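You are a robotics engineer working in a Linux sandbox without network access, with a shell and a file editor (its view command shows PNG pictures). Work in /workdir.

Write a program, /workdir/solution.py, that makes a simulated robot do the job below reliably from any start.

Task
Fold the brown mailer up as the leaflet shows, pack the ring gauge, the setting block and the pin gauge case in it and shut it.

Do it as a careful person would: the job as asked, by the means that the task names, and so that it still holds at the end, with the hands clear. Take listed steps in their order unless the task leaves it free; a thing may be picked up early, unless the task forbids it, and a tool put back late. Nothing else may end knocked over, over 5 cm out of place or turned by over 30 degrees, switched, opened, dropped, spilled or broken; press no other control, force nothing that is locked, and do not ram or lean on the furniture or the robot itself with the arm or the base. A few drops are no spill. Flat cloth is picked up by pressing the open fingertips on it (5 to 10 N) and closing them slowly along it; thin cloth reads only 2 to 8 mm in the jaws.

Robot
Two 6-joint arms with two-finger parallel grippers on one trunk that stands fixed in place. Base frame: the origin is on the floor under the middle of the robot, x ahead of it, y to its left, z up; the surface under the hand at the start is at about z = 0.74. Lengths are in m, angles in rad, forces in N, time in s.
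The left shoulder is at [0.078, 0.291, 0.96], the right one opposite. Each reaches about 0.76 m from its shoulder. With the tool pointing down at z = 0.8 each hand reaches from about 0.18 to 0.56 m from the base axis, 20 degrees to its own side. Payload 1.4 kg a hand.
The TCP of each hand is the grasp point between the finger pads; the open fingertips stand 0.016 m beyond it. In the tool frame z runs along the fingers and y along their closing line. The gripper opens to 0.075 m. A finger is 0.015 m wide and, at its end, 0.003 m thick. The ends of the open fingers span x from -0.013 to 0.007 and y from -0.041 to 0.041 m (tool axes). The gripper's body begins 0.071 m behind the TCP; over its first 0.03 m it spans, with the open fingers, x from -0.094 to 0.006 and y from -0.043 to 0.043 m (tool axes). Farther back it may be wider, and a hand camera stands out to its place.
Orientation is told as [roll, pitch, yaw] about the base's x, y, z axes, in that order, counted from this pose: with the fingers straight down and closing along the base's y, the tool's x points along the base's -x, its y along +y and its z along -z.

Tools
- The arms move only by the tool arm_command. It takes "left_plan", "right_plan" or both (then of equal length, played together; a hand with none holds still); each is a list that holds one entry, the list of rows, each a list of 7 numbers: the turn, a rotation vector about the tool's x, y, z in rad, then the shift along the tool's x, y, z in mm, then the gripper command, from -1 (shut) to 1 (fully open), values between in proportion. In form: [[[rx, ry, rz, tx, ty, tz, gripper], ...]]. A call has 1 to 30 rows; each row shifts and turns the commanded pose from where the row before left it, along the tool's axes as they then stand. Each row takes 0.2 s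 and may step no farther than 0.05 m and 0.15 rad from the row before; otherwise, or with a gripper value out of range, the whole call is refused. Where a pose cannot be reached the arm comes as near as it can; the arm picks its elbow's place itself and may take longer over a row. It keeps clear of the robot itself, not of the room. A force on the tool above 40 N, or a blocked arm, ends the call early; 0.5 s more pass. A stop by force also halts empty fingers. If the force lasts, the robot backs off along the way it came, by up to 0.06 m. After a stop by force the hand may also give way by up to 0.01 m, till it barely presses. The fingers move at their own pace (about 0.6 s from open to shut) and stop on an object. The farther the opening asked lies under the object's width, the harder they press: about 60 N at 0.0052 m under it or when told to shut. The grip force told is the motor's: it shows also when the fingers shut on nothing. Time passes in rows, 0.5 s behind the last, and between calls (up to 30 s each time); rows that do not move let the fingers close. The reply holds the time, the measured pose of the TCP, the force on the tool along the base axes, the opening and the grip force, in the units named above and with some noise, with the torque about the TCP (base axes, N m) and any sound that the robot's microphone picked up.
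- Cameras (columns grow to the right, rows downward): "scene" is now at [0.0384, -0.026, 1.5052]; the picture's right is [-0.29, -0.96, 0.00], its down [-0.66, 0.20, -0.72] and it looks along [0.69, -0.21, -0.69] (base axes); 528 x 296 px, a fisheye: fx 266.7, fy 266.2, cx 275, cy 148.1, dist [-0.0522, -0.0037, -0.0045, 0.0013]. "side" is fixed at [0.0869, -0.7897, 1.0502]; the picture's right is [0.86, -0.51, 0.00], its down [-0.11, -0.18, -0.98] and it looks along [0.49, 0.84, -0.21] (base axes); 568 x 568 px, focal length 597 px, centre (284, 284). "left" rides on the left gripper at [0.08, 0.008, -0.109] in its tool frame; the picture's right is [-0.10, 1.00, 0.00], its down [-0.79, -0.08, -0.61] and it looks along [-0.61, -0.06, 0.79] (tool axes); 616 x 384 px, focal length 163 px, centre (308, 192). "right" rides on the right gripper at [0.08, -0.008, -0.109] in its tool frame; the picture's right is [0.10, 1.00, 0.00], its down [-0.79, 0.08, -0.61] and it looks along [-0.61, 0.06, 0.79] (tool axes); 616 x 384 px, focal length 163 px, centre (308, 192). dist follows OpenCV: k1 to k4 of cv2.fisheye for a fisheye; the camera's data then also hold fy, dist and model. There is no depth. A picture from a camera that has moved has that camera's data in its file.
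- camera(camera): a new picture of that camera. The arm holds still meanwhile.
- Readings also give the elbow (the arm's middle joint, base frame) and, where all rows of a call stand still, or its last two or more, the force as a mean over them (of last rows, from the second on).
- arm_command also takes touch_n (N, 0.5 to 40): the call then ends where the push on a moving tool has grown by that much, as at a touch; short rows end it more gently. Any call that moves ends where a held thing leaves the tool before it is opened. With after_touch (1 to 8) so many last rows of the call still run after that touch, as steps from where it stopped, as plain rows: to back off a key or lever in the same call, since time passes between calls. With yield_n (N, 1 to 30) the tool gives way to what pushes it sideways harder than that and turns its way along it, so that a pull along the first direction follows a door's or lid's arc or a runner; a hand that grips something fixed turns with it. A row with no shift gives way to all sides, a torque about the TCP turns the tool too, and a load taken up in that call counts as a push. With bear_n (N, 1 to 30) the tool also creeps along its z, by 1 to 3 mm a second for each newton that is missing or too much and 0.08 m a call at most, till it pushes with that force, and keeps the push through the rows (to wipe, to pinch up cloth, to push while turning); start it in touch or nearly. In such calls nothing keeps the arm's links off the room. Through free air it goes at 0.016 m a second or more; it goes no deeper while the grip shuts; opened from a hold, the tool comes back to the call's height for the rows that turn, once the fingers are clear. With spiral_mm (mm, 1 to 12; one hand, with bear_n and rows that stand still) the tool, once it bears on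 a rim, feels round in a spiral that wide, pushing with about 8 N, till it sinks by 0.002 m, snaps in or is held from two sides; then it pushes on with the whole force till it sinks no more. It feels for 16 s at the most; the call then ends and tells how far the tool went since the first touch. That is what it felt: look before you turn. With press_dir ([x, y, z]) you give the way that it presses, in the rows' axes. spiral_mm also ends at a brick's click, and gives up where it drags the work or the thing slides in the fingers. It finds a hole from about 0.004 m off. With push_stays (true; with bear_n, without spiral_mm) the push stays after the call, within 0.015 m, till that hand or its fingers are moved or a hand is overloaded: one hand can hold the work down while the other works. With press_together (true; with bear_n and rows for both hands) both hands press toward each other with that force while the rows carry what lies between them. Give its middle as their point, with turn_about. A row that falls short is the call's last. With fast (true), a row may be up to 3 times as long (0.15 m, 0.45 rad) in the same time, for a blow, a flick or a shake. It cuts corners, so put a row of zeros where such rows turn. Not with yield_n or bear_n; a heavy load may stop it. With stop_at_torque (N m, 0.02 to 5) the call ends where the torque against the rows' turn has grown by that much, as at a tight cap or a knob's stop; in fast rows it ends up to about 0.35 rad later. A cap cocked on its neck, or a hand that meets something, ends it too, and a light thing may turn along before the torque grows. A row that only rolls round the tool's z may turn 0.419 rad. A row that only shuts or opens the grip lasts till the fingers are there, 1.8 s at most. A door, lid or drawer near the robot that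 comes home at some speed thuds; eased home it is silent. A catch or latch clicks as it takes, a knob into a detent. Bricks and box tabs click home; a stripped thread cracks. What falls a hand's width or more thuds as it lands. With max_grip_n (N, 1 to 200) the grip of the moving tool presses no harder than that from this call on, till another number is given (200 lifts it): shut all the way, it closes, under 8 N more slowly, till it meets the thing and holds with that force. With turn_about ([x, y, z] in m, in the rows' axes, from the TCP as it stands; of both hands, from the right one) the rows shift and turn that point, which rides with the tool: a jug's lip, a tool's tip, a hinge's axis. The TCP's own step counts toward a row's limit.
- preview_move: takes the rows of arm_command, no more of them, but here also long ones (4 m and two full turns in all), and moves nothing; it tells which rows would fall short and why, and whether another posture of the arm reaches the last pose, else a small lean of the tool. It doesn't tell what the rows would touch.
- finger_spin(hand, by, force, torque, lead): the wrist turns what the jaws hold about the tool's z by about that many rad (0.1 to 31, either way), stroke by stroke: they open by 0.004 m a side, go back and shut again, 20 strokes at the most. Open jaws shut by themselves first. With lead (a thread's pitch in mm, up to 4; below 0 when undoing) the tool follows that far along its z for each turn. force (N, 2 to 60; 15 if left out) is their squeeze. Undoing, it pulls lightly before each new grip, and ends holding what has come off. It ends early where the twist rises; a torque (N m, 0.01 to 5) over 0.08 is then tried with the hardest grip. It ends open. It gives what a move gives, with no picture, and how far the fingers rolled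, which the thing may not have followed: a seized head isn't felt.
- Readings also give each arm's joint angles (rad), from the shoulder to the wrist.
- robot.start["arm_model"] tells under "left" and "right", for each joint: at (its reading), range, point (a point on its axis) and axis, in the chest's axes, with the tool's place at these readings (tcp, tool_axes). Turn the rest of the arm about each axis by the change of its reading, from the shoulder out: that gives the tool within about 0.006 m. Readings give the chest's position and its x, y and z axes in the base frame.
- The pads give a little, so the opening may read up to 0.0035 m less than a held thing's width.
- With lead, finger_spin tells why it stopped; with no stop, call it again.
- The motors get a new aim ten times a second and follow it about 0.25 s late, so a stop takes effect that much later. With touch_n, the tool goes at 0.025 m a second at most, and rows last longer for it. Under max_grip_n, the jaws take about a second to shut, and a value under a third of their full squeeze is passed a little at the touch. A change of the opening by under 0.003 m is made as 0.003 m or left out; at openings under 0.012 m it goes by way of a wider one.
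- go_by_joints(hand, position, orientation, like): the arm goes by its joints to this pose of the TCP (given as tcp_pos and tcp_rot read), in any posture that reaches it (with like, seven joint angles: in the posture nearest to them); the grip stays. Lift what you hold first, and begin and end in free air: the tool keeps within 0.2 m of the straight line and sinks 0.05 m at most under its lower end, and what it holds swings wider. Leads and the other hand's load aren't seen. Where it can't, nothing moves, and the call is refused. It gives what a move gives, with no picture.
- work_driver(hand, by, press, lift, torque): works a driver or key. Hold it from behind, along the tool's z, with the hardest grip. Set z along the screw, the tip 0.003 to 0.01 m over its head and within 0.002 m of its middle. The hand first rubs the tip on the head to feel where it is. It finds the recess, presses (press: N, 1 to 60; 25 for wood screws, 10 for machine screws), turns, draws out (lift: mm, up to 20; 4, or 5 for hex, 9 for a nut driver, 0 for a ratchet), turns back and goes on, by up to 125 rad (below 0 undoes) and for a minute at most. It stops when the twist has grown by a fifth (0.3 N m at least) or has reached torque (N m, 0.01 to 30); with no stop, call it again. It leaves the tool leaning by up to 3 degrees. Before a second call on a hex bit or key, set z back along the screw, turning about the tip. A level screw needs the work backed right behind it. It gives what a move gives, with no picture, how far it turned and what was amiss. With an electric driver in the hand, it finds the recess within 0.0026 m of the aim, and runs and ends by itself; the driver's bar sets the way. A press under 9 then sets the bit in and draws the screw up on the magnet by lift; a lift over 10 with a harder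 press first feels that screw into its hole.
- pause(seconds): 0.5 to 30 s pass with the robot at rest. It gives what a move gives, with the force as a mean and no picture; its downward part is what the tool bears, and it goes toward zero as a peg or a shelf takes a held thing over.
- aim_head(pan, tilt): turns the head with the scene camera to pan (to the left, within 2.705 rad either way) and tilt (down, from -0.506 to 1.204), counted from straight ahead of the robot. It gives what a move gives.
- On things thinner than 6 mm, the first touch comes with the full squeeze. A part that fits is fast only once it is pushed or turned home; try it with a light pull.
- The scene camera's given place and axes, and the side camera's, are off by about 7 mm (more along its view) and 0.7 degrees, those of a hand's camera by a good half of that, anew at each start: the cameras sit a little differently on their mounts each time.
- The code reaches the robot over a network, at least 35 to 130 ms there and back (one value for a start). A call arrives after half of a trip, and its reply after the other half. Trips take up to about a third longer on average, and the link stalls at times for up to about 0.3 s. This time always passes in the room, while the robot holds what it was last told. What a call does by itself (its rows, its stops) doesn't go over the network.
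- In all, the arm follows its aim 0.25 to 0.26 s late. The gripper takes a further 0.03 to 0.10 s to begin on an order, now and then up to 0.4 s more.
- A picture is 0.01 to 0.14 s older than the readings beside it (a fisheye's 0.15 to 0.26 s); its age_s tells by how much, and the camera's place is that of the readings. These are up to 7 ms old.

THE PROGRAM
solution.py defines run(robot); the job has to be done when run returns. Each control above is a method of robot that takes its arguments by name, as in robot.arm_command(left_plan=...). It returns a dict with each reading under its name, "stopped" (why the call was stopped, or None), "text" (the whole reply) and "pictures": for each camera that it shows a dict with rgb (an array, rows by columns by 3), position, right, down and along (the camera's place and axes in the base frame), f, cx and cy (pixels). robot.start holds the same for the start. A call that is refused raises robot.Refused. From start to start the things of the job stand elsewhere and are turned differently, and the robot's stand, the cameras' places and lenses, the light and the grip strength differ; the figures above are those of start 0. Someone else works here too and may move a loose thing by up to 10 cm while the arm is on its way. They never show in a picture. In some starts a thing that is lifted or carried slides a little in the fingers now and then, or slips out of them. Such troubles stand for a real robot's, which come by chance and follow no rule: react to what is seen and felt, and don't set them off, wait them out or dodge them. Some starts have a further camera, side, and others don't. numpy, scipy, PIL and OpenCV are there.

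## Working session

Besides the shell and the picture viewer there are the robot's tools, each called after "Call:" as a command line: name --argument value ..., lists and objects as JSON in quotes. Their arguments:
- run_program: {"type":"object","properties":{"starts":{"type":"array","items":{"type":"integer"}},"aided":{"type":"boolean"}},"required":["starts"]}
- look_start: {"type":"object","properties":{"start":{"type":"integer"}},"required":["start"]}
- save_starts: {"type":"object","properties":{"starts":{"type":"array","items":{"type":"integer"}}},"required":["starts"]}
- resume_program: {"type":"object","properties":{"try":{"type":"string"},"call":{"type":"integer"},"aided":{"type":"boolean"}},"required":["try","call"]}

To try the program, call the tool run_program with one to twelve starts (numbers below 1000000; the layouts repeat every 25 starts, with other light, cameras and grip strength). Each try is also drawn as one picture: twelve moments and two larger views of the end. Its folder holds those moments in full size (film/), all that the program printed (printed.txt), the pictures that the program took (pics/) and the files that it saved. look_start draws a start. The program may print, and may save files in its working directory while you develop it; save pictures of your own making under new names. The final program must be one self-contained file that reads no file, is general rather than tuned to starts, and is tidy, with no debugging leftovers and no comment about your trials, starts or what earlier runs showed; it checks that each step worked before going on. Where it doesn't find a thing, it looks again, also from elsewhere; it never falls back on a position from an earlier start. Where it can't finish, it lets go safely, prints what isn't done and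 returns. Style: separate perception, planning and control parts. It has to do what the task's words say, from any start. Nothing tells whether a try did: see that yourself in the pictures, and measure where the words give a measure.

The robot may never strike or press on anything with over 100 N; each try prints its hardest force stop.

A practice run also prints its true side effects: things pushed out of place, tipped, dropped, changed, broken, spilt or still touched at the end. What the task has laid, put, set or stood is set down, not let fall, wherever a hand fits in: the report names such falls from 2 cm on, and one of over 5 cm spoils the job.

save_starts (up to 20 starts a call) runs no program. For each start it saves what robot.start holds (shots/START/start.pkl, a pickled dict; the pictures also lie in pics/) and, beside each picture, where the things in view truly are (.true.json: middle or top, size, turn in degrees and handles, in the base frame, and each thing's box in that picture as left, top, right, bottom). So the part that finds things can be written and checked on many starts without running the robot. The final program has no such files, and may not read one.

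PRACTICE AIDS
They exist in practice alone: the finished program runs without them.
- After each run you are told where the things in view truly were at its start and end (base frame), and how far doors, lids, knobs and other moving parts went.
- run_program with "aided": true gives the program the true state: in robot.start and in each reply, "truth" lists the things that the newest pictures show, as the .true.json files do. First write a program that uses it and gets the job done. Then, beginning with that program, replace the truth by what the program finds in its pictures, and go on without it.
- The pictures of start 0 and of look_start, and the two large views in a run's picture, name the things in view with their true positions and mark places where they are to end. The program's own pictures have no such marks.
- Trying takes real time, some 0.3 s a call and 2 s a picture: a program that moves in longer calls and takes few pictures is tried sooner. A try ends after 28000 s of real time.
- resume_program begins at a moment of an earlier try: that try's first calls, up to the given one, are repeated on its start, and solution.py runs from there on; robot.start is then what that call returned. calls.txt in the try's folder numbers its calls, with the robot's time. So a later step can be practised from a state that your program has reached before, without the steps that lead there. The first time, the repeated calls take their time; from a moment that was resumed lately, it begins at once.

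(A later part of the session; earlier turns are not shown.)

```bash
cd /workdir; cat src/d_control.py; cat dev/b.sh dev/l.sh
```

```text
# ----------------------------------------------------------------------------------------------------------------
# Control
# ----------------------------------------------------------------------------------------------------------------

JOINT_FRICTION = vec(0.3, 0.95, 0.75, 0.75, 0.6, 0.45)      # degrees that a joint trails its command
JOINT_STIFFNESS = vec(76, 76, 76, 11, 11.5, 10)             # N m per rad
OPEN = 75.0

# A waypoint: the point between the fingertips, the tool's axes, the opening and the force to press with.
Way = namedtuple('Way', 'tip R width force', defaults=(0.0, (0, 0, 0)))


def blend(a, b, part):
    spin = Rotation.from_matrix(a.R.T @ b.R).as_rotvec()
    return Way(a.tip + (b.tip - a.tip) * part, a.R @ Rotation.from_rotvec(spin * part).as_matrix(),
               a.width + (b.width - a.width) * part, a.force + (b.force - a.force) * part)


def way_in(frame, way):
    """A waypoint given in a frame, told in that frame's parent."""
    return Way(frame.point(way.tip), frame.R @ way.R, float(way.width), frame.R @ np.array(way.force, float))


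class Arm:
    """Turns the true poses wanted of one hand into rows for its soft, slightly misread joints."""

    def __init__(self, hand, reply):
        self.hand = hand
        self.offsets = np.zeros(6)
        self.contact = FINGERTIP
        self.restart(reply, 1000 * reply[hand + '_width'])

    def true_tcp(self, reply):
        return forward(self.hand, inverse(self.hand, read_tcp(reply, self.hand))[0] + self.offsets)

    def restart(self, reply, width):
        tcp = self.true_tcp(reply)
        self.command = read_tcp(reply, self.hand)
        self.aim = Way(tcp.point(FINGERTIP), tcp.R, width, np.zeros(3))
        self.lead = np.zeros(6)

    def joints(self, way):
        return inverse(self.hand, Frame(way.tip - way.R @ FINGERTIP, way.R))

    def give(self, q, force):
        """How far the joints give under a force at the point of contact."""
        if not force.any():
            return np.zeros(6)
        tip = forward(self.hand, q).point(self.contact)
        levers = [(forward(self.hand, q + 0.01 * e).point(self.contact) - tip) / np.radians(0.01) for e in np.eye(6)]
        return np.degrees(np.array(levers) @ force / 1000 / JOINT_STIFFNESS)

    def row(self, way):
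        q = self.joints(way)[0]
        self.lead = np.clip(self.lead + 2 * (q - self.joints(self.aim)[0]), -JOINT_FRICTION, JOINT_FRICTION)
        command = forward(self.hand, q - self.offsets + self.lead + self.give(q, way.force))
        step = self.command.inverse().then(command)
        self.command, self.aim = command, way
        grip = np.clip(2 * way.width / OPEN - 1, -1, 1)
        return [float(v) for v in (*Rotation.from_matrix(step.R).as_rotvec(), *step.p, grip)]


class Hands:
    """Moves both hands along waypoints given in the box frame."""

    def __init__(self, robot):
        self.robot = robot
        self.reply = robot.start
        self.arms = {hand: Arm(hand, self.reply) for hand in SIDE}
        self.frame = flat_frame(0, 0, 0)
        self.carrying = False

    def aim(self, hand):
        return way_in(self.frame.inverse(), self.arms[hand].aim)

    def tip(self, hand):
        return self.frame.local(self.arms[hand].true_tcp(self.reply).point(FINGERTIP))

    def force(self, hand):
        return np.array(self.reply[hand + '_wrist_force']) @ self.frame.R

    def width(self, hand):
        return 1000 * self.reply[hand + '_width']

    def sample(self, goals, step):
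        """Splits a list of goals, each with a waypoint for every moving hand, into steps of one row."""
        last = {hand: self.arms[hand].aim for hand in goals[0]}
        path = []
        for goal in goals:
            count = 1
            for hand in goal:
                a, b = last[hand], goal[hand]
                spin = np.degrees(Rotation.from_matrix(a.R.T @ b.R).magnitude())
                count = max(count, np.linalg.norm(b.tip - a.tip) / step, spin / min(6, 2 + step / 4),
                            np.linalg.norm(b.force - a.force) / 3, abs(b.width - a.width) / step / 2)
            count = int(np.ceil(count - 1e-6))
            path += [{hand: blend(last[hand], goal[hand], (i + 1) / count) for hand in goal} for i in range(count)]
            last = goal
        return path

    def move(self, step=30, options=None, **ways):
        """Passes the waypoints of one or both hands together, at most step mm a row."""
        goals = [{hand: way_in(self.frame, way[min(k, len(way) - 1)]) for hand, way in ways.items()}
                 for k in range(max(map(len, ways.values())))]
        path = self.sample(goals, step)
        while path:
            aims = {hand: arm.aim for hand, arm in self.arms.items() if hand not in ways}
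            done = self.play(path[:30], options or {})
            for hand, aim in aims.items():
                if aim.force.any() and not self.arms[hand].aim.force.any():
                    self.play(self.sample([{hand: aim}], 10), {})
            path = path[done:] and self.sample(path[done:], step)

    def play(self, path, options):
        """Makes one call and tells how many of its rows are done. A stop slackens both arms."""
        plans = {hand + '_plan': [[self.arms[hand].row(point[hand]) for point in path]] for hand in path[0]}
        self.reply = self.robot.arm_command(**plans, **options)
        stopped = self.reply['stopped'] or ('out of reach' if 'out of reach' in self.reply['text'] else '')
        if not stopped:
            return len(path)
        for arm in self.arms.values():
            arm.restart(self.reply, arm.aim.width)
        row = re.search(r'row (\d+)', stopped)
        if row and 'left the tool' in stopped and not self.carrying:
            return max(int(row.group(1)) - 1, 1)
        raise Trouble('a move fell short: ' + stopped)
#!/bin/bash
cd /workdir; cat src/[a-e]_*.py dev/hooks.py dev/lib2.py dev/$1 > solution.py
#!/bin/bash
# compact log: only angles that changed
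d=$(ls -d /workdir/runs/* | tail -${1:-1} | head -1); echo $d
python3 - $d/log.txt <<'PY'
import sys,re
last={}; out=''
for l in open(sys.argv[1]):
    l=l.rstrip()
    if l.startswith('        '):
        m=re.match(r'\s*(box \(.*?\) z-?\d+ t-?\d+)?(.*)',l); new=dict(x.split('=') for x in m.group(2).split()); new['box']=m.group(1) or last.get('box')
        ch=[(v or '') if k=='box' else k+'='+v for k,v in new.items() if last.get(k)!=v]; last.update(new)
        if ch: out+='   >> '+' '.join(ch)
    else: out+='\n'+l[:230]
print(out)
PY
tail -3 $d/printed.txt
```

```bash
cd /workdir/dev; cat hooks.py lib2.py
```

```text
# ---- development hooks (never part of the final program) ----
import pickle, glob, os, sys
LOG=sys.stdout if os.environ.get('DRY') else open('log.txt','w')
def say(*a): print(*a,file=LOG,flush=True)
SHORT={'front wall':'F','back wall':'B','lid':'Lid','tuck flap':'T'}
for _s in ['left','right']:
    for _n,_k in [('front ear','fe'),('back ear','be'),('outer wall','o'),('wall top','t'),('inner wall','i'),('lid wing','w')]: SHORT[_s+' '+_n]=_s[0].upper()+_k
def things(tr): return tr['things'] if isinstance(tr,dict) else tr
def ints(v): return '('+' '.join('%.0f'%(x+0.0) for x in np.round(v)+0.0)+')'
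class Dev(Hands):
    quiet=False; guard=0
    def __init__(s,robot):
        super().__init__(robot); s.log=[]; s.states=[]; s.n=0; s.ang={}; s.box=None; s.st=None; s.tag=''; s.extra={}; s.items={}
        s.see(s.reply); s.resumed=False
        if s.reply['time']>0:
            q=s.q(); best=None
            for f in sorted(glob.glob('/workdir/runs/*/states.pkl'))[::-1]:
                for st in pickle.load(open(f,'rb')):
                    if 'arms' in st and abs(st['time']-s.reply['time'])<0.06 and np.abs(st['q']-q).max()<0.01: best=st
                if best: break
            if best:
                for h,(o,c,a,l) in best['arms'].items(): A=s.arms[h]; A.offsets,A.command,A.aim,A.lead=o,Frame(*c),Way(*a),l
                s.frame=Frame(*best['frame']); s.ang={**best['ang'],**s.ang}; s.extra=best['extra']; s.n=best['n']; s.resumed=True; say('restored',f,s.n)
            else: say('NOT restored')
    def q(s): return np.r_[s.reply['left_joint angles'],s.reply['right_joint angles']]
    def see(s,r):
        tr=r.get('truth')
        if not tr: return
        T={t['name']:t for t in things(tr)}; s.T=T
        for n,k in SHORT.items():
            if 'brown mailer '+n in T: s.ang[k]=T['brown mailer '+n]['now']
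        seen={k for n,k in SHORT.items() if 'brown mailer '+n in T}
        s.items.update({n:T[n] for n in ('ring gauge','setting block','pin gauge case') if n in T})
        m=T.get('brown mailer'); out=''
        if m:
            s.box=(m['centre'][0]*1000,m['centre'][1]*1000,(m['yaw']+180)%180-90); out='box %s z%.0f t%.0f '%(ints(s.box),m['centre'][2]*1000-741,m['tilt'])
        out+=' '.join('%s=%.0f'%(k,v) for k,v in s.ang.items() if abs(v)>0.6 and k in seen)
        if out!=s.st and not s.quiet: say('       ',out); s.st=out
    def keep(s):
        s.states.append(dict(ft={h:np.r_[s.reply[h+'_wrist_force'],s.reply[h+'_ft_torque']] for h in SIDE},tcp={h:tuple(read_tcp(s.reply,h)) for h in SIDE},tag=s.tag,time=s.reply['time'],q=s.q(),n=s.n,frame=tuple(s.frame),ang=dict(s.ang),extra=pickle.loads(pickle.dumps(s.extra)),arms={h:(A.offsets.copy(),tuple(A.command),tuple(A.aim),A.lead) for h,A in s.arms.items()}))
    def play(s,path,options):
        try: done=super().play(path,options)
        finally:
            s.n+=1; r=s.reply
            if not s.quiet: say('#%d %.0fs %s'%(s.n,r['time'],s.tag),*['| %s %s err%s F%s w%.1f'%(h[0],ints(s.aim(h).tip),ints(s.tip(h)-s.aim(h).tip),ints(s.force(h)),s.width(h)) for h in path[0]])
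            odd=[l for l in r['text'].split('\n') if not l.startswith(('time','left_','right_','chest','head pan','left joints','right joints','truth'))]
            if odd or r['stopped']: say('   !! #%d'%s.n,[o[:110] for o in odd])
            s.see(r); s.keep()
        if s.guard and s.box and np.hypot(s.box[0]-s.frame.p[0],s.box[1]-s.frame.p[1])>s.guard: s.guard=0; raise Trouble('box moved')
        return done
    def snap(s,*cams):
        for cam in cams:
            r=s.robot.camera(camera=cam); s.n+=1; say('#%d pic'%s.n,cam); s.see(r)
            s.log.append(dict(kind='pic',n=s.n,cam=cam,pic=r['pictures'][cam],truth=r.get('truth'),ang=dict(s.ang),box=s.box,tag=s.tag,frame=tuple(s.frame),offsets={h:A.offsets.copy() for h,A in s.arms.items()},reply={k:v for k,v in s.reply.items() if k!='pictures'}))
    def wait(s,t): s.reply=s.robot.pause(seconds=t); s.n+=1; s.see(s.reply); s.keep()
    def head(s,pan,tilt):
        s.reply=s.robot.aim_head(pan=pan,tilt=tilt); s.n+=1; s.keep()
    def reframe(s):
        if s.box: s.frame=flat_frame(*s.box)
    def expect(s,**k): pass
    def draw(s): pass
    def save(s): pickle.dump(s.log,open('log.pkl','wb')); pickle.dump(s.states,open('states.pkl','wb'))
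OFF2={'left':vec(0.4,1.0,-1.6,1.9,2.3,-0.9),'right':vec(1.,-0.5,1.1,-2.1,1.7,0.7)}
def run(robot):
    c=(Dry if os.environ.get('DRY') else Dev)(robot)
    if not c.resumed:
        for h,A in c.arms.items(): A.offsets=OFF2[h]; A.restart(c.reply,75)
    try: experiment(c)
    except Trouble as e: say('TROUBLE',e); c.snap('left','right','side')
    finally: c.save()
def W(h,x,y,z,cam=180,out=0,back=0,w=0,F=(0,0,0)):
    s=SIDE[h]; return Way(vec(x,s*y,z),attitude(h,cam,out,back),w,vec(F[0],s*F[1],F[2]))
def drag(c,goal,x=0,y=130,out=10):
    c.tag='drag'
    c.move(**{h:[W(h,x,y,60,160,out),W(h,x,y,8,160,out)] for h in SIDE})
    way={h:W(h,x,y,3,160,out,F=(0,0,-4)) for h in SIDE}
    c.move(10,**{h:[way[h]] for h in SIDE})
    t0={h:c.tip(h) for h in SIDE}; old=c.frame; c.frame=goal; c.move(6,**{h:[way[h]] for h in SIDE})
    for k in range(3):
        miss={h:(t0[h]-c.tip(h))*[1,1,0] for h in SIDE}
        if max(np.linalg.norm(m) for m in miss.values())<3: break
        way={h:way[h]._replace(tip=way[h].tip+miss[h]) for h in SIDE}; c.move(4,**{h:[way[h]] for h in SIDE})
    c.move(10,**{h:[W(h,x,y,3,160,out,F=(0,0,-4)),W(h,x,y,8,160,out),W(h,x,y,50,160,out)] for h in SIDE})
    c.reframe()
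def arcx(h,hinge,u,y,th,r,cam,out,back,Ft=0,Fr=0,w=0,dz=0):
    n=vec(-u*sin(th),0,cos(th)); e=vec(u*cos(th),0,sin(th)); p=vec(hinge,y,1.4+dz)+r*e-np.interp(th,[0,60,120,180],[1.4,4,3,1.4])*n
    return W(h,*p,cam,out,back,w,n*Ft-e*Fr)
def I(t,*tab): return np.interp(t,tab[0::2],tab[1::2])
def low(way):
    R=way.R; return way._replace(tip=way.tip+[0,0,7*abs(R[2,0])+(way.width/2+3)*abs(R[2,1])])
def hold(c,h,x,y,cam,out,back=0,N=12,via=[],Fc=(0,0),w=0,z=45):
    c.move(**{h:via+[W(h,x,y,z,cam,out,back,w),low(W(h,x,y,8,cam,out,back,w))]})
    c.move(10,**{h:[low(W(h,x,y,3,cam,out,back,w,F=(0,0,-N))),low(W(h,x,y,3,cam,out,back,w,F=(*Fc,-N)))]})
def unhold(c,h,up=(0,0,50)):
    a=c.aim(h); c.move(15,**{h:[a._replace(force=vec(0,0,0)),a._replace(force=vec(0,0,0),tip=a.tip+[0,0,8]),a._replace(force=vec(0,0,0),tip=a.tip+up)]})
def lift_edge(c,K,x,hy,L,back,name,top=55,Fr=8,lean=7,w=70,gap=8,Ft=2.5,Fz=6,follow=0.3,cam=180):
    def P(th,r=L,Fz=0,Fr=0,Ft=0,dz=0):
        ln=lean+follow*th; e=vec(0,cos(th),sin(th)); n=vec(0,-sin(th),cos(th))
        p=vec(x,hy,dz+7*abs(sin(back)))+r*e+vec(0,-cos(ln),sin(ln))*w/2
        return W(K,*p,cam,ln,back,w,n*Ft-e*Fr-vec(0,0,Fz))
    c.move(**{K:[P(0,L+gap,dz=60),P(0,L+gap,dz=8)]})
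    c.move(5,**{K:[P(0,L+gap),P(0,L+gap,Fz*0.7)]+[P(0,L+gap*(1-k),Fz*(0.7+0.3*k),Fr*k) for k in np.linspace(0,1,9)[1:]]+[P(0,L,Fz,Fr)]*2}); c.draw()
    t0=0
    for t1 in (30,top):
        c.expect(**{name:t1}); c.move(8,**{K:([P(0,L,Fz/2,Fr),P(0,L,0,Fr)] if t0==0 else [])+[P(t,L,0,I(t,20,Fr,50,Fr*0.7),I(t,0,0,14,Ft)) for t in np.arange(t0+5,t1+1,5)]}); t0=t1
        if (c.tip(K)-c.aim(K).tip)[1]*SIDE[K]<-22: say('   SLIP'); a=c.aim(K); c.move(**{K:[a._replace(tip=a.tip+[0,0,30],force=vec(0,0,0))]}); return False
    c.draw(); c.expect(**{name:0.56*(top-14)})
    c.move(8,**{K:[P(top*0.7,L,0,Fr*0.5,1),P(top*0.45,L,0,1,0),P(top*0.45,L+10),P(top*0.45,L+10,dz=15),P(top*0.45,L+10,dz=50)]})
    return True
def follow(c,h,ways,step=8,most=22,gain=0.8):
    bias=np.zeros(3)
    for way in ways:
        c.move(step,**{h:[way._replace(tip=way.tip+bias)]})
        miss=way.tip-c.tip(h); bias=bias+gain*miss; bias*=min(1,most/max(np.linalg.norm(bias),1e-6))
    say('    follow miss',ints(miss),'bias',ints(bias))
def lean(c,K):
    R=c.frame.R.T@c.arms[K].true_tcp(c.reply).R; k=K[0].upper(); o,t,i=[c.ang.get(k+n,0) for n in 'oti']
    e=vec(103.3,1.4)+73*vec(cos(o),sin(o))+6.8*vec(cos(o+t),sin(o+t))+74*vec(cos(o+t+i),sin(o+t+i))
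    say('      lean %.1f out %.1f grip %.1f tab %.1f %.2f'%(atan2(R[0,2],-R[2,2]),atan2(-R[1,2]*SIDE[K],-R[2,2]),c.reply[K+'_grip_force'],*e))
```

```bash
cd /workdir/dev; for f in exp_walls.py exp5.py exp12.py exp14.py exp20.py exp21.py; do echo "### $f"; cat $f; done
```

```text
### exp_walls.py
def wing(c):
    c.tag='wing'; H,K='right','left'
    c.move(left=[W(K,150,170,90,180,0,20)]); hold(c,H,190,5,160,35,30,Fc=(0,-3))
    for k in range(3):
        if lift_edge(c,K,203,92,65.5,20,'Lw'): break
    unhold(c,H); c.reframe()
def back(c):
    c.tag='back'; H,K='right','left'
    c.move(left=[W(K,190,190,80,180,40,15),W(K,200,185,30,180,54,10)])
    hold(c,H,-2,-10,90,30,8,N=16,via=[W(H,10,60,110,90,30,8)])
    def A(t,Ft=1):
        return arcx(K,61.5,1,70,t,I(t,0,140,90,135),180,I(t,10,58,25,66,100,60),I(t,0,10,60,5,90,0),Ft)
    def B(t,Ft=1,Fr=0):
        return arcx(K,61.5,1,I(t,55,70,95,30),t,I(t,55,137,95,165,130,165,180,100),180,I(t,55,63,120,58,150,45,175,30),I(t,0,10,60,5,90,0),Ft,Fr)
    c.move(10,left=[W(K,200,175,7,180,54,10),W(K,200,122,7,180,54,10)]); c.move(7,left=[W(K,200,102,13,180,56,10,F=(0,-1,1)),W(K,199,82,22,180,58,10,F=(0,-1,1)),A(15,2)]); c.draw()
    for t0,t1 in [(15,50),(50,95)]:
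        c.expect(B=t1); c.move(10,left=[A(t,2) for t in np.arange(t0+5,t1+1,5)])
    c.draw()
    c.expect(B=50); c.move(15,left=[A(t,0) for t in np.arange(85,34,-10)]); c.draw()
    unhold(c,H); c.reframe(); hold(c,H,0,188,90,40,0,N=16,w=70,via=[W(H,0,190,70,90,40,0,70)])
    c.expect(B=138); c.move(12,left=[B(t,I(t,50,0,100,1.5)) for t in np.arange(50,142,7)]); c.draw()
    c.expect(B=78); c.move(18,left=[B(t,0) for t in np.arange(135,64,-10)]+[W(K,125,200,150,180,55,12),W(K,110,260,150,180,45,12)]); unhold(c,H,(-30,0,40)); c.snap('side'); c.reframe()
def front(c):
    c.tag='front'; H,K='right','left'; L=73; y=35; out=5
    def P(th,r=L,Fz=0,Fr=0,Ft=0,dz=0,w=40,y=y,deep=0):
        ln=I(th,0,14,45,24,90,15,136,10); e=vec(-cos(th),0,sin(th)); n=vec(sin(th),0,cos(th)); R=attitude(K,90,out,ln)
        a=R[:,1]*np.sign(R[0,1]); p=vec(-61.5,y,dz+7*sin(out))+r*e+a*w/2+R[:,2]*deep
        return W(K,*p,90,out,ln,w,n*Ft-e*Fr-vec(0,0,Fz))
    if c.n<8: c.move(left=[W(K,-100,150,100,90,15,7,30)]); hold(c,H,5,0,125,40,-10,N=16,Fc=(-3,0))
    gap,Fz,Fr,Ft=8,6,9,3.5
    for k in range(3):
        c.move(left=[P(0,L+gap,dz=60),P(0,L+gap,dz=8)])
        c.move(5,left=[P(0,L+gap),P(0,L+gap,Fz*0.7)]+[P(0,L+gap*(1-k),Fz*(0.7+0.3*k),Fr*k) for k in np.linspace(0,1,9)[1:]]+[P(0,L,Fz,Fr)]*2); c.draw()
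        c.expect(F=30); c.move(8,left=[P(0,L,Fz/2,Fr),P(0,L,0,Fr)]+[P(t,L,0,Fr,I(t,0,0,14,Ft)) for t in np.arange(5,31,5)]); c.draw()
        if (c.tip(K)-c.aim(K).tip)[0]<22: break
        say('   SLIP'); a=c.aim(K); c.move(left=[a._replace(tip=a.tip+[0,0,30],force=vec(0,0,0))])
    else: raise Trouble('slips')
    c.expect(F=85); c.move(6,left=[P(t,L,0,I(t,30,Fr,55,5,80,0),I(t,30,3.5,70,4.5),deep=I(t,35,0,70,12),y=I(t,60,35,80,45)) for t in np.arange(35,86,5)]); c.draw()
    c.expect(F=40); c.move(10,left=[P(t,y=45,deep=12) for t in (70,60,50,40)]+[P(38,80,y=45,deep=12)])
    unhold(c,H,(0,0,20)); c.reframe(); hold(c,H,0,188,90,40,0,N=16,w=70,via=[W(H,0,190,30,90,40,0,0),W(H,0,190,30,90,40,0,70)],z=25)
    def S(t,Ft=0): return P(t,I(t,75,73,105,60),0,0,Ft,w=I(t,80,40,130,50),y=I(t,40,45,75,0),deep=I(t,75,13,105,0))
    for dwell,n in ((0,1),(20,1),(0,2)):
        for i in range(n):
            c.quiet=dwell or i; c.expect(F=75); c.move(8,left=[S(t,I(t,35,0,80,4)) for t in np.arange(40,76,7)]); c.expect(F=137); follow(c,K,[S(t,4.2) for t in (90,105,118,128,136,136)]); c.draw(); c.quiet=False; c.see(c.reply)
            if dwell: c.wait(dwell)
            c.expect(F=70); c.move(15,left=[S(t,I(t,70,0,136,4)) for t in np.arange(130,39,-10)])
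    c.move(left=[P(45,110,w=55),W(K,-100,150,130,90,15,7,70)]); unhold(c,H,(0,0,60)); c.reframe()
def experiment(c):
    c.reframe(); c.guard=25
    front(c); c.quiet=True; wing(c); c.quiet=False; back(c)
### exp5.py
def wing(c):
    c.tag='wing'; H,K='right','left'
    c.move(left=[W(K,150,170,90,180,0,20)]); hold(c,H,190,5,160,35,30,Fc=(0,-3),via=[W(H,120,150,120,140,35,20)])
    for k in range(3):
        if lift_edge(c,K,203,92,65.5,20,'Lw'): break
    unhold(c,H); c.reframe()
def back(c):
    c.tag='back'; H,K='right','left'
    c.move(left=[W(K,190,190,80,180,40,15),W(K,200,185,30,180,54,10)])
    hold(c,H,0,-10,90,30,4,N=16,via=[W(H,10,60,110,90,30,4)])
    def A(t,Ft=1):
        return arcx(K,61.5,1,70,t,I(t,0,140,90,135),180,I(t,10,58,25,66,100,60),I(t,0,10,60,5,90,0),Ft)
    def B(t,Ft=1,Fr=0):
        return arcx(K,61.5,1,I(t,55,70,95,30),t,I(t,55,137,95,165,130,165,180,100),180,I(t,55,63,120,58,150,45,175,30),I(t,0,10,60,5,90,0),Ft,Fr)
    c.move(10,left=[W(K,200,175,7,180,54,10),W(K,200,122,7,180,54,10)]); c.move(7,left=[W(K,200,102,13,180,56,10,F=(0,-1,1)),W(K,199,82,22,180,58,10,F=(0,-1,1)),A(15,2)]); c.draw()
    for t0,t1 in [(15,50),(50,95)]:
        c.expect(B=t1); c.move(10,left=[A(t,2) for t in np.arange(t0+5,t1+1,5)])
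    c.draw()
    c.expect(B=50); c.move(15,left=[A(t,0) for t in np.arange(85,34,-10)]); c.draw()
    unhold(c,H); c.reframe(); hold(c,H,-10,188,90,40,0,N=16,w=70,via=[W(H,0,190,70,90,40,0,70)])
    def C(t,r,cam,out,back,Ft): return arcx(K,61.5,1,20,t,r,cam,out,back,Ft)
    slide=[C(130,155,145,48,0,1.5),C(133,120,110,36,0,2),C(134,85,100,30,-3,3),C(134,57,95,28,-5,4)]
    c.expect(B=125); c.move(10,left=[B(t,I(t,50,0,100,1.5)) for t in np.arange(50,126,5)]); c.draw(); c.expect(B=134); c.move(10,left=slide); c.draw()
    c.expect(B=148); c.move(4,left=[C(148,57,95,28,-5,20)]*4); c.draw(); c.snap('side')
    c.expect(B=134); c.move(8,left=[C(138,57,95,28,-5,3)]); c.move(15,left=slide[::-1])
    c.expect(B=85); c.move(18,left=[B(t,0) for t in np.arange(125,64,-10)]+[W(K,125,200,150,180,55,12),W(K,110,260,150,180,45,12)]); unhold(c,H,(-30,0,40)); c.snap('side'); c.reframe()
def front(c):
    c.tag='front'; K='left'; H='right'; out=5; y=20
    def P(th,r=73,Ft=0,w=40,deep=0,Fr=0):
        ln=I(th,0,14,45,24,90,15,136,10,160,0); e=vec(-cos(th),0,sin(th)); n=vec(sin(th),0,cos(th)); R=attitude(K,90,out,ln)
        a=R[:,1]*np.sign(R[0,1]); p=vec(-61.5,y,7*sin(out))+r*e+a*w/2+R[:,2]*deep
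        return W(K,*p,90,out,ln,w,n*Ft-e*Fr)
    def S(t,Ft=0): return P(t,I(t,75,73,105,58),Ft,w=I(t,80,40,130,50),deep=I(t,75,13,105,0))
    c.move(8,left=[S(t,I(t,65,0,136,4)) for t in np.arange(55,136,8)])
    c.move(4,left=[S(150,19)]*4)
    c.move(10,left=[S(t,I(t,70,0,136,4)) for t in np.arange(134,59,-8)])
    c.move(left=[P(60,110,w=55),W(K,-100,150,130,90,15,7,70)]); unhold(c,H,(0,0,60)); c.reframe()
def experiment(c):
    c.reframe(); c.guard=25
    front(c); c.quiet=True; wing(c); c.quiet=False; back(c)
### exp12.py
def ear(c,K,end,top=178,d=44,h=22):
    name=K[0].upper()+('fe' if end<0 else 'be'); c.tag='ear'
    def att(ph): return (I(ph,0,253,45,240,90,240,135,100,180,90),I(ph,0,36,60,42,135,45,180,32),I(ph,0,7,40,16,90,16,112,24,135,0,180,-18)) if end<0 else (I(ph,90,195,135,62),I(ph,40,58,60,54,150,50),I(ph,0,30,30,34,90,34,110,38,135,24,150,22,180,28))
    def P(ph,Ft=0,d=d,off=0,att0=None,h=h):
        th=I(ph,60,80,150,72)
        e=vec(end*cos(th),0,sin(th)); n=vec(-end*sin(th),0,cos(th)); u=vec(0,1,0); t=-sin(ph)*u+cos(ph)*n
        p=vec(end*61.5,100,1.4)+h*e+d*(cos(ph)*u+sin(ph)*n)-(6+off)*t
        return W(K,*p,*att(att0 or ph),0,t*Ft)
    a=P(0,off=26,d=95); c.move(**{K:[a._replace(tip=a.tip+[0,SIDE[K]*15,25]),a]}); c.move(15,**{K:[P(0,off=26)]}); c.draw()
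    for t0,t1 in [(0,90),(90,top)]:
        c.expect(**{name:min(t1,172),'FB'[end>0]:I(t1,60,82,150,74)}); c.move(7,**{K:[P(t,2) for t in np.linspace(t0,t1,13)[t0>0:]]}); c.draw()
    c.expect(**{name:92}); c.move(6,**{K:[P(t,I(t,100,0,top,1),att0=max(t,140)) for t in np.arange(170,74,-7.5)]+[P(60,att0=140)]})
    c.move(20,**{K:[P(50,d=90,h=30,att0=140)]})
def up_back(c,K):
    c.tag='upback'
    def B(t,y=132,Ft=0): return arcx(K,61.5,1,y,t,140,180,50,0,Ft)
    c.move(**{K:[W(K,70,240,70,185,50,15),B(45,210),B(45)]}); c.expect(B=92); c.move(8,**{K:[B(60),B(75),B(95,Ft=1)]}); c.expect(B=85); c.move(5,**{K:[B(72)]}); c.move(**{K:[B(70,210)]})
def up_front(c,K):
    c.tag='upfront'
    def F(x,z,Ft=0,back=8): return W(K,x,60,z,95,22,back,0,(Ft,0,0))
    c.move(**{K:[W(K,20,230,110,140,40,10),W(K,-80,170,120,95,25,8),F(-112,95),F(-112,52)]}); c.expect(F=92); c.move(6,**{K:[F(-85,54,0.5),F(-62,56,1.5)]}); c.expect(F=80); c.move(4,**{K:[F(-86,56)]}); c.move(**{K:[F(-92,110)]})
def G(H,z,w,Fz=0,x=3): return W(H,x,98,z,180,0,28,w,(0,0,-Fz))
def lock(c,H):
    c.tag='lock'; c.move(**{H:[G(H,110,40,x=-30),G(H,80,40,x=-5)]}); c.move(12,**{H:[G(H,24,40)]}); c.move(4,**{H:[G(H,24,12)]}); c.move(3,dict(max_grip_n=6),**{H:[G(H,24,0)]*6}); c.snap(H)
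    c.expect(F=90,B=90); c.move(3,**{H:[G(H,14,0,3),G(H,10,0,8),G(H,10,0,12)]}); c.move(3,dict(max_grip_n=200),**{H:[G(H,10,0,12)]*4}); c.snap('side')
def experiment(c):
    c.reframe(); c.guard=25
    K,H='right','left'
    if os.environ.get('DRY'): c.ang.update(F=65,B=62,Lw=22,Rbe=-8,Lbe=94,Lfe=97); c.move(left=[W(H,0,162,40,100,45,0)],right=[W(K,0,165,7,90,40,0,70)]); say('---')
    unhold(c,K); c.reframe(); c.move(left=[W(H,-15,185,45,90,42,0,60)],right=[W(K,40,250,80,150,45,10),W(K,100,270,100,195,50,25)]); hold(c,H,-15,185,90,42,0,N=16,w=60)
    ear(c,K,1); c.move(right=[W(K,20,230,70,90,50,10),W(K,-20,240,90,200,40,15)]); ear(c,K,-1); c.move(right=[W(K,0,230,70,120,50,5)])
    up_back(c,K); up_front(c,K); lock(c,K)
### exp14.py
def experiment(c):
    c.reframe(); c.guard=25; K,H='left','right'
    if os.environ.get('DRY'): c.ang.update(F=90,B=88,Lw=22,Rbe=90,Rfe=90,Lbe=94,Lfe=97); c.move(left=[W(K,-15,185,8,90,42,0,60)],right=[W(H,3,98,10,180,0,28)]); say('----')
    unhold(c,K); c.reframe(); c.tag='wing'
    def P(x,y=142,z=125,F=0): return W(K,x,y,z,180,10,58,0,(F,0,0))
    c.move(left=[P(0,170),P(20)])
    for x in (70,90,110):
        c.move(8,left=[P(x,F=3)]); c.snap(K); c.move(10,left=[P(30)]); c.snap(K)
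    c.tag='lid'
    for x in (90,110,130):
        c.move(left=[P(20,60,140)]); c.move(8,left=[P(x,60,140,F=3)]); c.snap(K); c.move(10,left=[P(30,60,140)]); c.snap(K)
    c.snap('side')
### exp20.py
def curl(c,K,top=84):
    c.tag='curl'; k=K[0].upper(); L=75; w=45; gap,Fz,Fr,Ft=7,2.5,7,2.2
    def P(th,r=L,Fz=0,Fr=0,Ft=0,dz=0):
        ln=I(th,0,8,50,23,84,20); e=vec(0,cos(th),sin(th)); n=vec(0,-sin(th),cos(th))
        p=vec(-12,179,dz+7*sin(22))+r*e+vec(0,-cos(ln),sin(ln))*w/2
        return W(K,*p,180,ln,22,w,n*Ft-e*Fr-vec(0,0,Fz))
    c.move(**{K:[P(0,L+gap,dz=50),P(0,L+gap,dz=8)]})
    c.move(5,**{K:[P(0,L+gap),P(0,L+gap,Fz)]+[P(0,L+gap*(1-k),Fz,9*k) for k in np.linspace(0,1,6)[1:]]+[P(0,L,Fz,9)]*2+[P(0,L,1,Fr)]*2})
    c.expect(**{k+'t':top/2,k+'i':top/2}); c.move(8,**{K:[P(0,L,0,Fr)]+[P(t,L,0,I(t,25,Fr,50,5,84,3),I(t,0,0,20,Ft)) for t in np.arange(4,top+1,4)]}); c.draw()
    c.expect(**{k+'t':22,k+'i':14}); c.move(8,**{K:[P(top*0.8,L,0,2,1),P(top*0.6,L,0,1,0),P(top*0.4,L,0,0,0),P(top*0.4,L+20)]})
def roll(c,K):
    c.tag='roll'; k=K[0].upper()
    def T(y,z,out,Fy=0,Fz=0,back=18,w=72,x=-2):
        return W(K,x,y+cos(out)*w/2,z-sin(out)*w/2,180,out,back,w,(0,Fy,Fz))
    def A(t):
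        c_=I(t,0,36,20,45); r=I(t,70,30,90,42); a=t+c_
        p=vec(103.3+78*cos(t)+r*cos(a)+4*sin(a),1.4+78*sin(t)+r*sin(a)-4*cos(a))
        return T(*p,I(t,15,48,70,15),-1.2*sin(a),1.2*cos(a),back=I(t,0,10,50,22),w=I(t,35,0,75,72))
    def B(p,r=52): return T(100-r*sin(p)+4*cos(p),76+r*cos(p)+2*sin(p),I(p,30,15,90,3),-3*cos(p),-3*sin(p),22)
    c.move(**{K:[T(280,45,30,back=0,w=0),T(268,18,48,back=0,w=0)]}); c.move(15,**{K:[T(230,16,48,back=0,w=0)]}); c.draw()
    for t0,t1 in [(0,30),(30,60),(60,90)]:
        c.expect(**{k+'o':t1}); c.move(10,**{K:[A(t) for t in np.arange(t0+5,t1+1,5)]}); c.draw()
    for p0,p1 in [(50,90),(90,130)]:
        c.expect(**{k+'t':p1/2,k+'i':p1/2}); c.move(8,**{K:[B(p) for p in np.arange(p0+10,p1+1,10)]}); c.draw()
    def Q(w,z,x=26,y=108,Fz=0,b=40,out=-4,Fy=0): return W(K,x,y,z,180,out,b,w,(0,Fy,-Fz))
    c.expect(**{k+'t':30,k+'i':120}); c.move(5,**{K:[Q(72,34,8,96,b=28,out=0),Q(72,30,y=96)]}); c.arms[K].contact=vec(6,0,-62); lean(c,K); c.tag='press'
    c.move(3,**{K:[Q(72,22,y=96),Q(72,20,y=96,Fz=20),Q(72,20,y=96,Fz=20)]}); lean(c,K)
    c.move(3,**{K:[Q(50,20,y=104,Fz=20)]}); lean(c,K)
    c.move(3,dict(max_grip_n=9),**{K:[Q(0,20,Fz=20)]*8}); lean(c,K)
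    for F in np.arange(22,37,2):
        c.move(3,**{K:[Q(0,20,Fz=F)]*2}); lean(c,K)
        if 'click' in c.reply['text']: break
    c.move(4,dict(max_grip_n=200),**{K:[Q(40,20,Fz=20),Q(40,30)]}); c.move(5,**{K:[Q(60,30,y=100)]}); lean(c,K)
def grab(c,H):
    def G(z,w,Fz=0): return W(H,5,100,z,180,0,24,w,(0,0,-Fz))
    c.tag='grab'; c.arms[H].contact=FINGERTIP; c.move(8,**{H:[G(30,40),G(26,20)]}); c.move(4,**{H:[G(26,0)]*3+[G(26,0,12)]})
def experiment(c):
    c.reframe(); c.guard=25; K,H='right','left'
    if os.environ.get('DRY'): c.ang.update(F=90,B=86,Lw=2,Lid=-18,Rbe=90,Rfe=90,Lbe=90,Lfe=90,Lo=90,Lt=90,Li=90); c.move(left=[W(H,26,100,30,180,0,40,60)],right=[W(K,3,98,10,180,0,28)]); say('----')
    grab(c,H); c.tag='unlock'; c.move(5,right=[W(K,3,98,12,180,0,28,30)]); c.move(10,right=[W(K,-8,100,40,180,0,28,30),W(K,-20,110,100,180,0,28,30)]); c.move(right=[W(K,-12,200,110,180,8,22,45)])
    curl(c,K); roll(c,K); c.snap('side')
### exp21.py
def experiment(c):
    c.reframe(); c.guard=25; K,H='right','left'; c.tag='press'
    def Q(w,z,x=38,y=110,Fz=0,b=36,out=-4,Fy=0): return W(K,x,y,z,180,out,b,w,(0,Fy,-Fz))
    c.move(4,**{K:[Q(30,22,14,105,b=27),Q(36,28)]}); lean(c,K); c.arms[K].contact=vec(6,0,-62)
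    c.move(3,**{K:[Q(36,19),Q(36,17,Fz=10),Q(36,17,Fz=10)]}); lean(c,K)
    c.move(3,dict(max_grip_n=8),**{K:[Q(0,17,Fz=10)]*8}); lean(c,K)
    for F in np.arange(12,37,2):
        c.move(3,**{K:[Q(0,17,Fz=F)]*2}); lean(c,K)
        if 'click' in c.reply['text']: break
    c.move(4,dict(max_grip_n=200),**{K:[Q(40,17,Fz=10),Q(40,30)]}); c.arms[K].contact=FINGERTIP
    a=c.aim(H); c.move(5,left=[a._replace(force=vec(0,0,0)),a._replace(force=vec(0,0,0),width=40)])
    c.move(15,**{h:[W(h,10,102,60,180,0,28,40),W(h,-10,110,120,180,0,20,40),W(h,-20,280,160,180,10,10,40)] for h in SIDE}); c.head(0,1.1); c.snap('scene','side')
```

```bash
cd /workdir/dev; for f in dry.py geo.py side.py cam.py; do echo "### $f"; cat $f; done
```

```text
### dry.py
import os,sys,pickle; os.environ['DRY']='1'
import geo; from scipy.spatial import cKDTree; from PIL import Image
exec(open('/workdir/solution.py').read())
IMS=[]
class Dry(Dev):
    def __init__(s,robot): super().__init__(robot); s.to={}; s.box=None; s.pts={}
    def tip(s,h): return s.aim(h).tip
    def force(s,h): return -s.aim(h).force
    def width(s,h): return s.aim(h).width
    def expect(s,**k): s.to=k
    def snap(s,*c): pass
    def wait(s,t): pass
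    def head(s,*a): pass
    def save(s): pass
    def reframe(s): s.frame=flat_frame(*[float(v) for v in os.environ.get('BOX','360 0 0').split()])
    def move(s,step=30,options=None,**ways):
        s.play(s.sample([{h:way_in(s.frame,w[min(k,len(w)-1)]) for h,w in ways.items()} for k in range(max(map(len,ways.values())))],step),options)
    def play(s,path,options):
        worst={}; a0=dict(s.ang)
        def note(k,v,i,info=''):
            if k not in worst or v<worst[k][0]: worst[k]=(v,i,info)
        for i,pt in enumerate(path):
            for k,v in s.to.items(): s.ang[k]=a0.get(k,0)+(v-a0.get(k,0))*(i+1)/len(path)
            for h,w in pt.items():
                row=s.arms[h].row(w); q,m=s.arms[h].joints(w); note('ik '+h[0],m,i,ints(q))
                if np.linalg.norm(row[:3])>0.149 or np.linalg.norm(row[3:6])>49: note('ROW',-1,i,str(np.round(row,2)))
            for h,A in s.arms.items():
                if h in pt or h not in s.pts: s.pts[h]=geo.hand(h,np.radians(A.joints(A.aim)[0]),A.aim.width)
            P={h:np.vstack(v[1:]) for h,v in s.pts.items()}; name=lambda h,j:ints(s.pts[h][0][j]) if j<len(s.pts[h][0]) else 'arm'
            d,k=cKDTree(P['left']).query(P['right'],distance_upper_bound=40); j=d.argmin()
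            if np.isfinite(d[j]): note('hands',d[j],i,name('left',k[j])+name('right',j))
            if any(A.aim.force.any() for A in s.arms.values()) and i%2==len(path)%2^1:
                C={h:np.vstack(geo.hand(h,np.radians(inverse(h,A.command)[0]+A.offsets),A.aim.width)[1:]) for h,A in s.arms.items()}
                d,k=cKDTree(C['left']).query(C['right'],distance_upper_bound=40); j=d.argmin()
                if np.isfinite(d[j]): note('hands-cmd',d[j],i,name('left',k[j])+name('right',j))
                for h in pt:
                    note('ik-cmd '+h[0],inverse(h,s.arms[h].command)[1],i); Q=C[h]; d=np.hypot(np.maximum(Q[:,0]-160,0),np.maximum(np.abs(Q[:,2]-130)-25,0))+1e3*(Q[:,2]>200); note('beam-cmd '+h[0],d.min(),i,name(h,d.argmin()))
            for h in (s.arms if s.to else pt):
                t=s.pts[h][0]; far=np.r_[t[:,2]<-12,np.ones(len(s.pts[h][2]),bool)]; idx=np.where(far)[0]; Q=P[h][far]
                note('table '+h[0],Q[:,2].min()+4,i,name(h,idx[Q[:,2].argmin()]))
                d=np.hypot(np.maximum(Q[:,0]-160,0),np.maximum(np.abs(Q[:,2]-130)-25,0))+1e3*(Q[:,2]>200); note('beam '+h[0],d.min(),i,name(h,idx[d.argmin()]))
                for n,(d,j) in geo.panel_dist(Q,s.ang,s.frame.p,s.frame.R).items(): note(n+' '+h[0],d+6,i,name(h,idx[j]))
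        s.to={}; s.n+=1
        bad=['%s %.0f@%d%s'%(k,v-(0 if k[:2] in('ik','ha','be','RO') else 4 if k[:2]=='ta' else 6),i,info) for k,(v,i,info) in worst.items() if v<(5 if k[:2]=='ik' else 28 if k[:2]=='be' else 13)]
        if bad: say('%d %s [%d]:'%(s.n,s.tag,len(path)),'; '.join(bad))
        return len(path)
    def draw(s):
        Hs=geo.scene({h:np.radians(A.joints(A.aim)[0]) for h,A in s.arms.items()},{h:A.aim.width for h,A in s.arms.items()},s.ang,s.frame.p,s.frame.R)
        az,el=[float(v) for v in os.environ.get('VIEW','150 25').split()]
        if os.environ.get('DRAW'): im=geo.draw(Hs,az,el,s.frame.point([0,0,100]),0.75,(440,360)); cv2.putText(im,'%d %s'%(s.n,s.tag),(4,14),0,0.45,(0,0,0)); IMS.append(im)
class Fake: start=pickle.load(open('/workdir/shots/2/start.pkl','rb'))
Fake.start.pop('truth',None)
run(Fake)
if IMS:
    while len(IMS)%4: IMS.append(IMS[0]*0)
    Image.fromarray(np.vstack([np.hstack(IMS[i:i+4]) for i in range(0,len(IMS),4)])).save('/tmp/a.png')
### geo.py
"""Development-only geometry: clearances and drawings (mm, base frame, z=0 table)."""
import numpy as np, cv2
from scipy.spatial import cKDTree, ConvexHull
from kin import *
def hullpts(V,ds=6):
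    V=np.array(V,float); H=ConvexHull(V); out=[V]
    for t in H.simplices:
        a,b,c=V[t]; n=int(max(np.linalg.norm(b-a),np.linalg.norm(c-a),np.linalg.norm(c-b))/ds)+1
        u,v=np.meshgrid(np.arange(n+1),np.arange(n+1)); m=u+v<=n
        out.append(a+np.outer(u[m]/n,b-a)+np.outer(v[m]/n,c-a))
    P=np.vstack(out); _,i=np.unique((P/(ds*0.7)).round(),axis=0,return_index=True)
    return np.vstack([V,P[i]])
def boxv(x,y,z): return [(a,b,c) for a in x for b in y for c in z]
def cyl(cx,r,z): return [(cx+r*np.cos(a),r*np.sin(a),c) for a in np.arange(10)*0.628 for c in z]
FING=[[(7,0,16),(7,3,16),(-7,0,16),(-7,3,16),(7,0,-18),(7,9,-18),(-35,0,-18),(-35,7,-18)],
      [(7,0,-18),(7,9,-18),(-35,0,-18),(-35,7,-18),(7,0,-55),(7,23,-55),(-45,0,-29),(-45,8,-29),(-60,0,-55),(-60,23,-55)],
      [(-45,0,-29),(-45,8,-29),(-70,0,-46),(-70,18,-46),(-92,0,-55),(-92,23,-55),(-92,0,-64),(-92,23,-64),(7,0,-64),(7,23,-64),(7,23,-55),(7,0,-55)]]
BODY=[boxv((6,-94),(-43,43),(-71,-88)),cyl(-44,29,(-88,-190)),boxv((-72,-94),(-15,15),(-88,-110)),boxv((-15,80),(-5,5),(-116,-126))]
CAM=[(80+a,b,-118+c) for a,c in [(17,3),(-3,17),(-17,-3),(3,-17)] for b in (-20,20)]
FP=np.vstack([hullpts(f,4) for f in FING]); BP=np.vstack([hullpts(b) for b in BODY+[CAM]])
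SPH=np.array([(np.cos(a)*np.sin(b),np.sin(a)*np.sin(b),np.cos(b)) for b in np.linspace(0.2,2.94,7) for a in np.arange(10)*0.628])
def arm_hulls(h,q):
    s=SIDE[h]; Z=Rz(-s*q[0]); o=np.array([60,300*s,220.]); P=lambda r,z:o+Z@[r*1000,0,z*1000]
    r,z=L0+L1*np.sin(q[1]),L1*np.cos(q[1]); E=P(r,z); r+=L2*np.sin(q[1]+q[2]-A2); z+=L2*np.cos(q[1]+q[2]-A2); J4=P(r,z)
    th=q[1]+q[2]+q[3]; W=P(r+L3*np.sin(th),z+L3*np.cos(th)); ax=Z@[np.cos(th),0,-np.sin(th)]
    return [np.vstack([a+ra*SPH,b+rb*SPH]) for a,b,ra,rb in [(o,E,40,40),(E+[0,0,40],J4,35,36),(J4,W-ax*45,36,32),(W,W-ax*45,30,32)]]
def hand(h,q,w,dense=True):
    p,R=fk(h,q); p=(p-[0,0,0.74])*1000
    if dense:
        tool=np.vstack([FP+[0,w/2,0],(FP+[0,w/2,0])*[1,-1,1],BP]); A=arm_hulls(h,q)
        arm=np.vstack([a[:70]*(1-u)+a[70:]*u for a in A[1:] for u in np.linspace(0,1,9 if a is A[1] else 4)])
        return tool,p+tool@R.T,arm
    Hs=[(np.array(f,float)+[0,w/2,0])*[1,s,1] for f in FING for s in (1,-1)]+[np.array(b,float) for b in BODY+[CAM]]
    return [p+v@R.T for v in Hs]+arm_hulls(h,q)[1:]
# panels: name: parent, hinge point, hinge axis, outline (flat)
def panels():
    T={'base':(None,None,None,[(-61.5,-103.3),(61.5,-103.3),(61.5,103.3),(-61.5,103.3)]),
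       'F':('base',(-61.5,0),(0,1),[(-61.5,-100),(-61.5,100),(-134.5,100),(-134.5,-100)]),
       'B':('base',(61.5,0),(0,-1),[(61.5,-100),(134.6,-100),(134.6,100),(61.5,100)]),
       'Lid':('B',(134.6,0),(0,-1),[(134.6,-92),(253.5,-92),(253.5,92),(134.6,92)]),
       'T':('Lid',(253.5,0),(0,-1),[(253.5,-88),(303,-88),(316,-83),(321,-70),(321,70),(316,83),(303,88),(253.5,88)])}
    for k,s in (('L',1),('R',-1)):
        m=lambda P,sx=1:[(x*sx,y*s) for x,y in P]; ear=[(63.5,100),(132,100),(131.5,136),(117,159.5),(67,159.5),(63.5,156)]
        T[k+'fe']=('F',(0,100*s),(s,0),m(ear,-1)); T[k+'be']=('B',(0,100*s),(s,0),m(ear))
        T[k+'o']=('base',(0,103.3*s),(s,0),m([(-63,103.3),(63,103.3),(63,176.3),(-63,176.3)]))
        T[k+'t']=(k+'o',(0,176.3*s),(s,0),m([(-60,176.3),(60,176.3),(60,183.1),(-60,183.1)]))
        T[k+'i']=(k+'t',(0,183.1*s),(s,0),m([(-59.5,183.1),(59.5,183.1),(55.5,254),(-55.5,254)]))
        T[k+'w']=('Lid',(0,92*s),(s,0),m([(136.5,92),(246,92),(223,157.5),(189,157.5),(165,142),(148,124),(140,111),(136.5,100)]))
    return T
PAN=panels()
def frames(ang):
    Fr={'base':(np.eye(3),np.zeros(3))}
    for n,(par,pt,ax,_) in PAN.items():
        if par is None: continue
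        R0,t0=Fr[par]; R=Rot.from_rotvec(np.radians(ang.get(n,0))*np.array([*ax,0.])).as_matrix(); c=np.array([*pt,1.4])
        Fr[n]=(R0@R,t0+R0@(c-R@c))
    return Fr
def panel_dist(P,ang,o,B):
    P=(P-o)@B; out={}
    for n,(R,t) in frames(ang).items():
        Q=(P-t)@R; poly=np.array(PAN[n][3],float); a=poly; e=np.roll(poly,-1,0)-a
        near=np.where((np.abs(Q[:,2])<45)&(Q[:,:2]>poly.min(0)-45).all(1)&(Q[:,:2]<poly.max(0)+45).all(1))[0]
        if not len(near): continue
        Q=Q[near]; d=Q[:,None,:2]-a; u=np.clip((d*e).sum(2)/(e*e).sum(1),0,1); D=np.linalg.norm(d-u[...,None]*e,axis=2).min(1)
        cr=e[:,0]*d[...,1]-e[:,1]*d[...,0]; D[(cr>0).all(1)|(cr<0).all(1)]=0
        D=np.hypot(D,Q[:,2]-1.4)-1.4; k=D.argmin(); out[n]=(D[k],near[k])
    return out
def beam_dist(P):
    return np.hypot(np.maximum(P[:,0]-130,0),np.maximum(np.abs(P[:,2]-130)-25,0)).min()
def draw(hulls,az,el,ctr,scale=0.9,size=(520,440)):
    a,e=np.radians([az,el]); v=np.array([np.cos(a)*np.cos(e),np.sin(a)*np.cos(e),np.sin(e)]); r=np.cross([0,0,1],v); r/=np.linalg.norm(r); u=np.cross(v,r)
    im=np.full((size[1],size[0],3),235,np.uint8); zb=np.full(size[::-1],-1e9); Y,X=np.mgrid[:size[1],:size[0]]
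    for V,col in hulls:
        V=np.array(V,float)-ctr; S=np.c_[size[0]/2+scale*V@r,size[1]/2-scale*V@u,V@v]; H=ConvexHull(V)
        for t,eq in zip(H.simplices,H.equations):
            n=eq[:3]
            if n@v<1e-3: continue
            m=np.zeros(size[::-1],np.uint8); cv2.fillConvexPoly(m,(S[t,:2]*16).astype(np.int32),1,shift=4); m=m>0
            z=(-eq[3]-(X[m]-size[0]/2)/scale*(n@r)+(Y[m]-size[1]/2)/scale*(n@u))/(n@v); z=np.clip(z,S[t,2].min(),S[t,2].max()); k=z>zb[m]
            zb[Y[m][k],X[m][k]]=z[k]; im[Y[m][k],X[m][k]]=np.array(col)*(0.6+0.4*(n@(v*0.5+u*0.7+r*0.5)))
    return im
def scene(qs,ws,ang,o,B):
    Hs=[(boxv((60,130),(-380,380),(105,155)),(90,90,90))]
    for h,col in (('left',(110,140,230)),('right',(110,210,130))): Hs+=[(v,col) for v in hand(h,qs[h],ws[h],False)]
    for n,(R,t) in frames(ang).items():
        V=np.array([(*p,z) for p in PAN[n][3] for z in (0,2.8)]); Hs.append(((V@R.T+t)@B.T+o,(230,180,110) if len(n)!=2 and n[-1]!='e' else (215,150,90)))
    return Hs
### side.py
import glob,sys; from PIL import Image, ImageDraw
d=sorted(glob.glob('/workdir/runs/*'))[-1]; fs=[f for f in sorted(glob.glob(d+'/pics/*side.png')) if '/000' not in f]
fs=eval('fs[%s]'%(sys.argv[1] if len(sys.argv)>1 else ':')); n=min(3,len(fs)); w,h=560,560
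W=Image.new('RGB',(w*n,h*((len(fs)+n-1)//n)))
for k,f in enumerate(fs):
    im=Image.open(f).convert('RGB').crop((160,220,460,520)).resize((w,h),Image.LANCZOS); ImageDraw.Draw(im).text((3,3),f[-12:-4],fill=(255,255,0)); W.paste(im,(w*(k%n),h*(k//n)))
W.save('/tmp/a.png')
### cam.py
import numpy as np, json, cv2
from PIL import Image
def load(path):
    c=json.load(open(path+'.json')); c={k:(np.array(v) if isinstance(v,list) else v) for k,v in c.items()}
    c['rgb']=np.array(Image.open(path+'.png').convert('RGB')); return c
def project(c,P):
    P=np.asarray(P,float)-c['position']
    x,y,z=P@c['right'],P@c['down'],P@c['along']
    if c.get('model')=='fisheye':
        r=np.hypot(x,y)+1e-12; th=np.arctan2(r,z); k=c['dist']; t2=th*th
        d=th*(1+t2*(k[0]+t2*(k[1]+t2*(k[2]+t2*k[3]))))
        return np.stack([c['cx']+c['f']*d*x/r,c['cy']+c['fy']*d*y/r],-1)
    z=np.maximum(z,1e-4)
    return np.stack([c['cx']+c['f']*x/z,c['cy']+c['f']*y/z],-1)
def rectify(c,origin,yaw,xr,yr,res=0.001,z=0.743):
    xs=np.arange(xr[1],xr[0],-res); ys=np.arange(yr[1],yr[0],-res)
    X,Y=np.meshgrid(xs,ys,indexing='ij')
    P=np.stack([origin[0]+np.cos(yaw)*X-np.sin(yaw)*Y,origin[1]+np.sin(yaw)*X+np.cos(yaw)*Y,z+0*X],-1)
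    uv=project(c,P).astype(np.float32)-0.5
    return cv2.remap(c['rgb'],uv[...,0],uv[...,1],cv2.INTER_CUBIC)
```

View /workdir/start0/pics/000_scene.png

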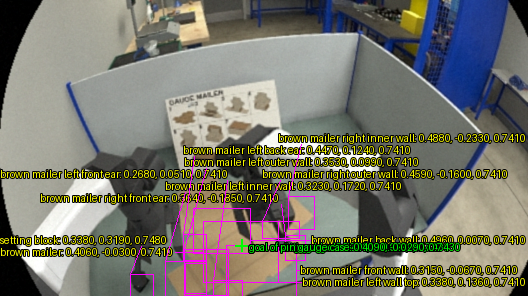

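```bash
cd /workdir; ls pics | head; ls runs | tail -5; ls runs/069_start2 runs/069_start2/pics; grep -l leaflet -r runs/*/printed.txt | head -3; ls /tmp/*.png | head -30
```

```text
065_start2
066_start2
067_start2
068_start2
069_start2
runs/069_start2:
calls.txt
film
film.png
log.pkl
log.txt
pics
printed.txt
solution.py
states.pkl

runs/069_start2/pics:
282_scene.json
282_scene.png
283_side.json
283_side.png
/tmp/a.png
/tmp/b.png
```

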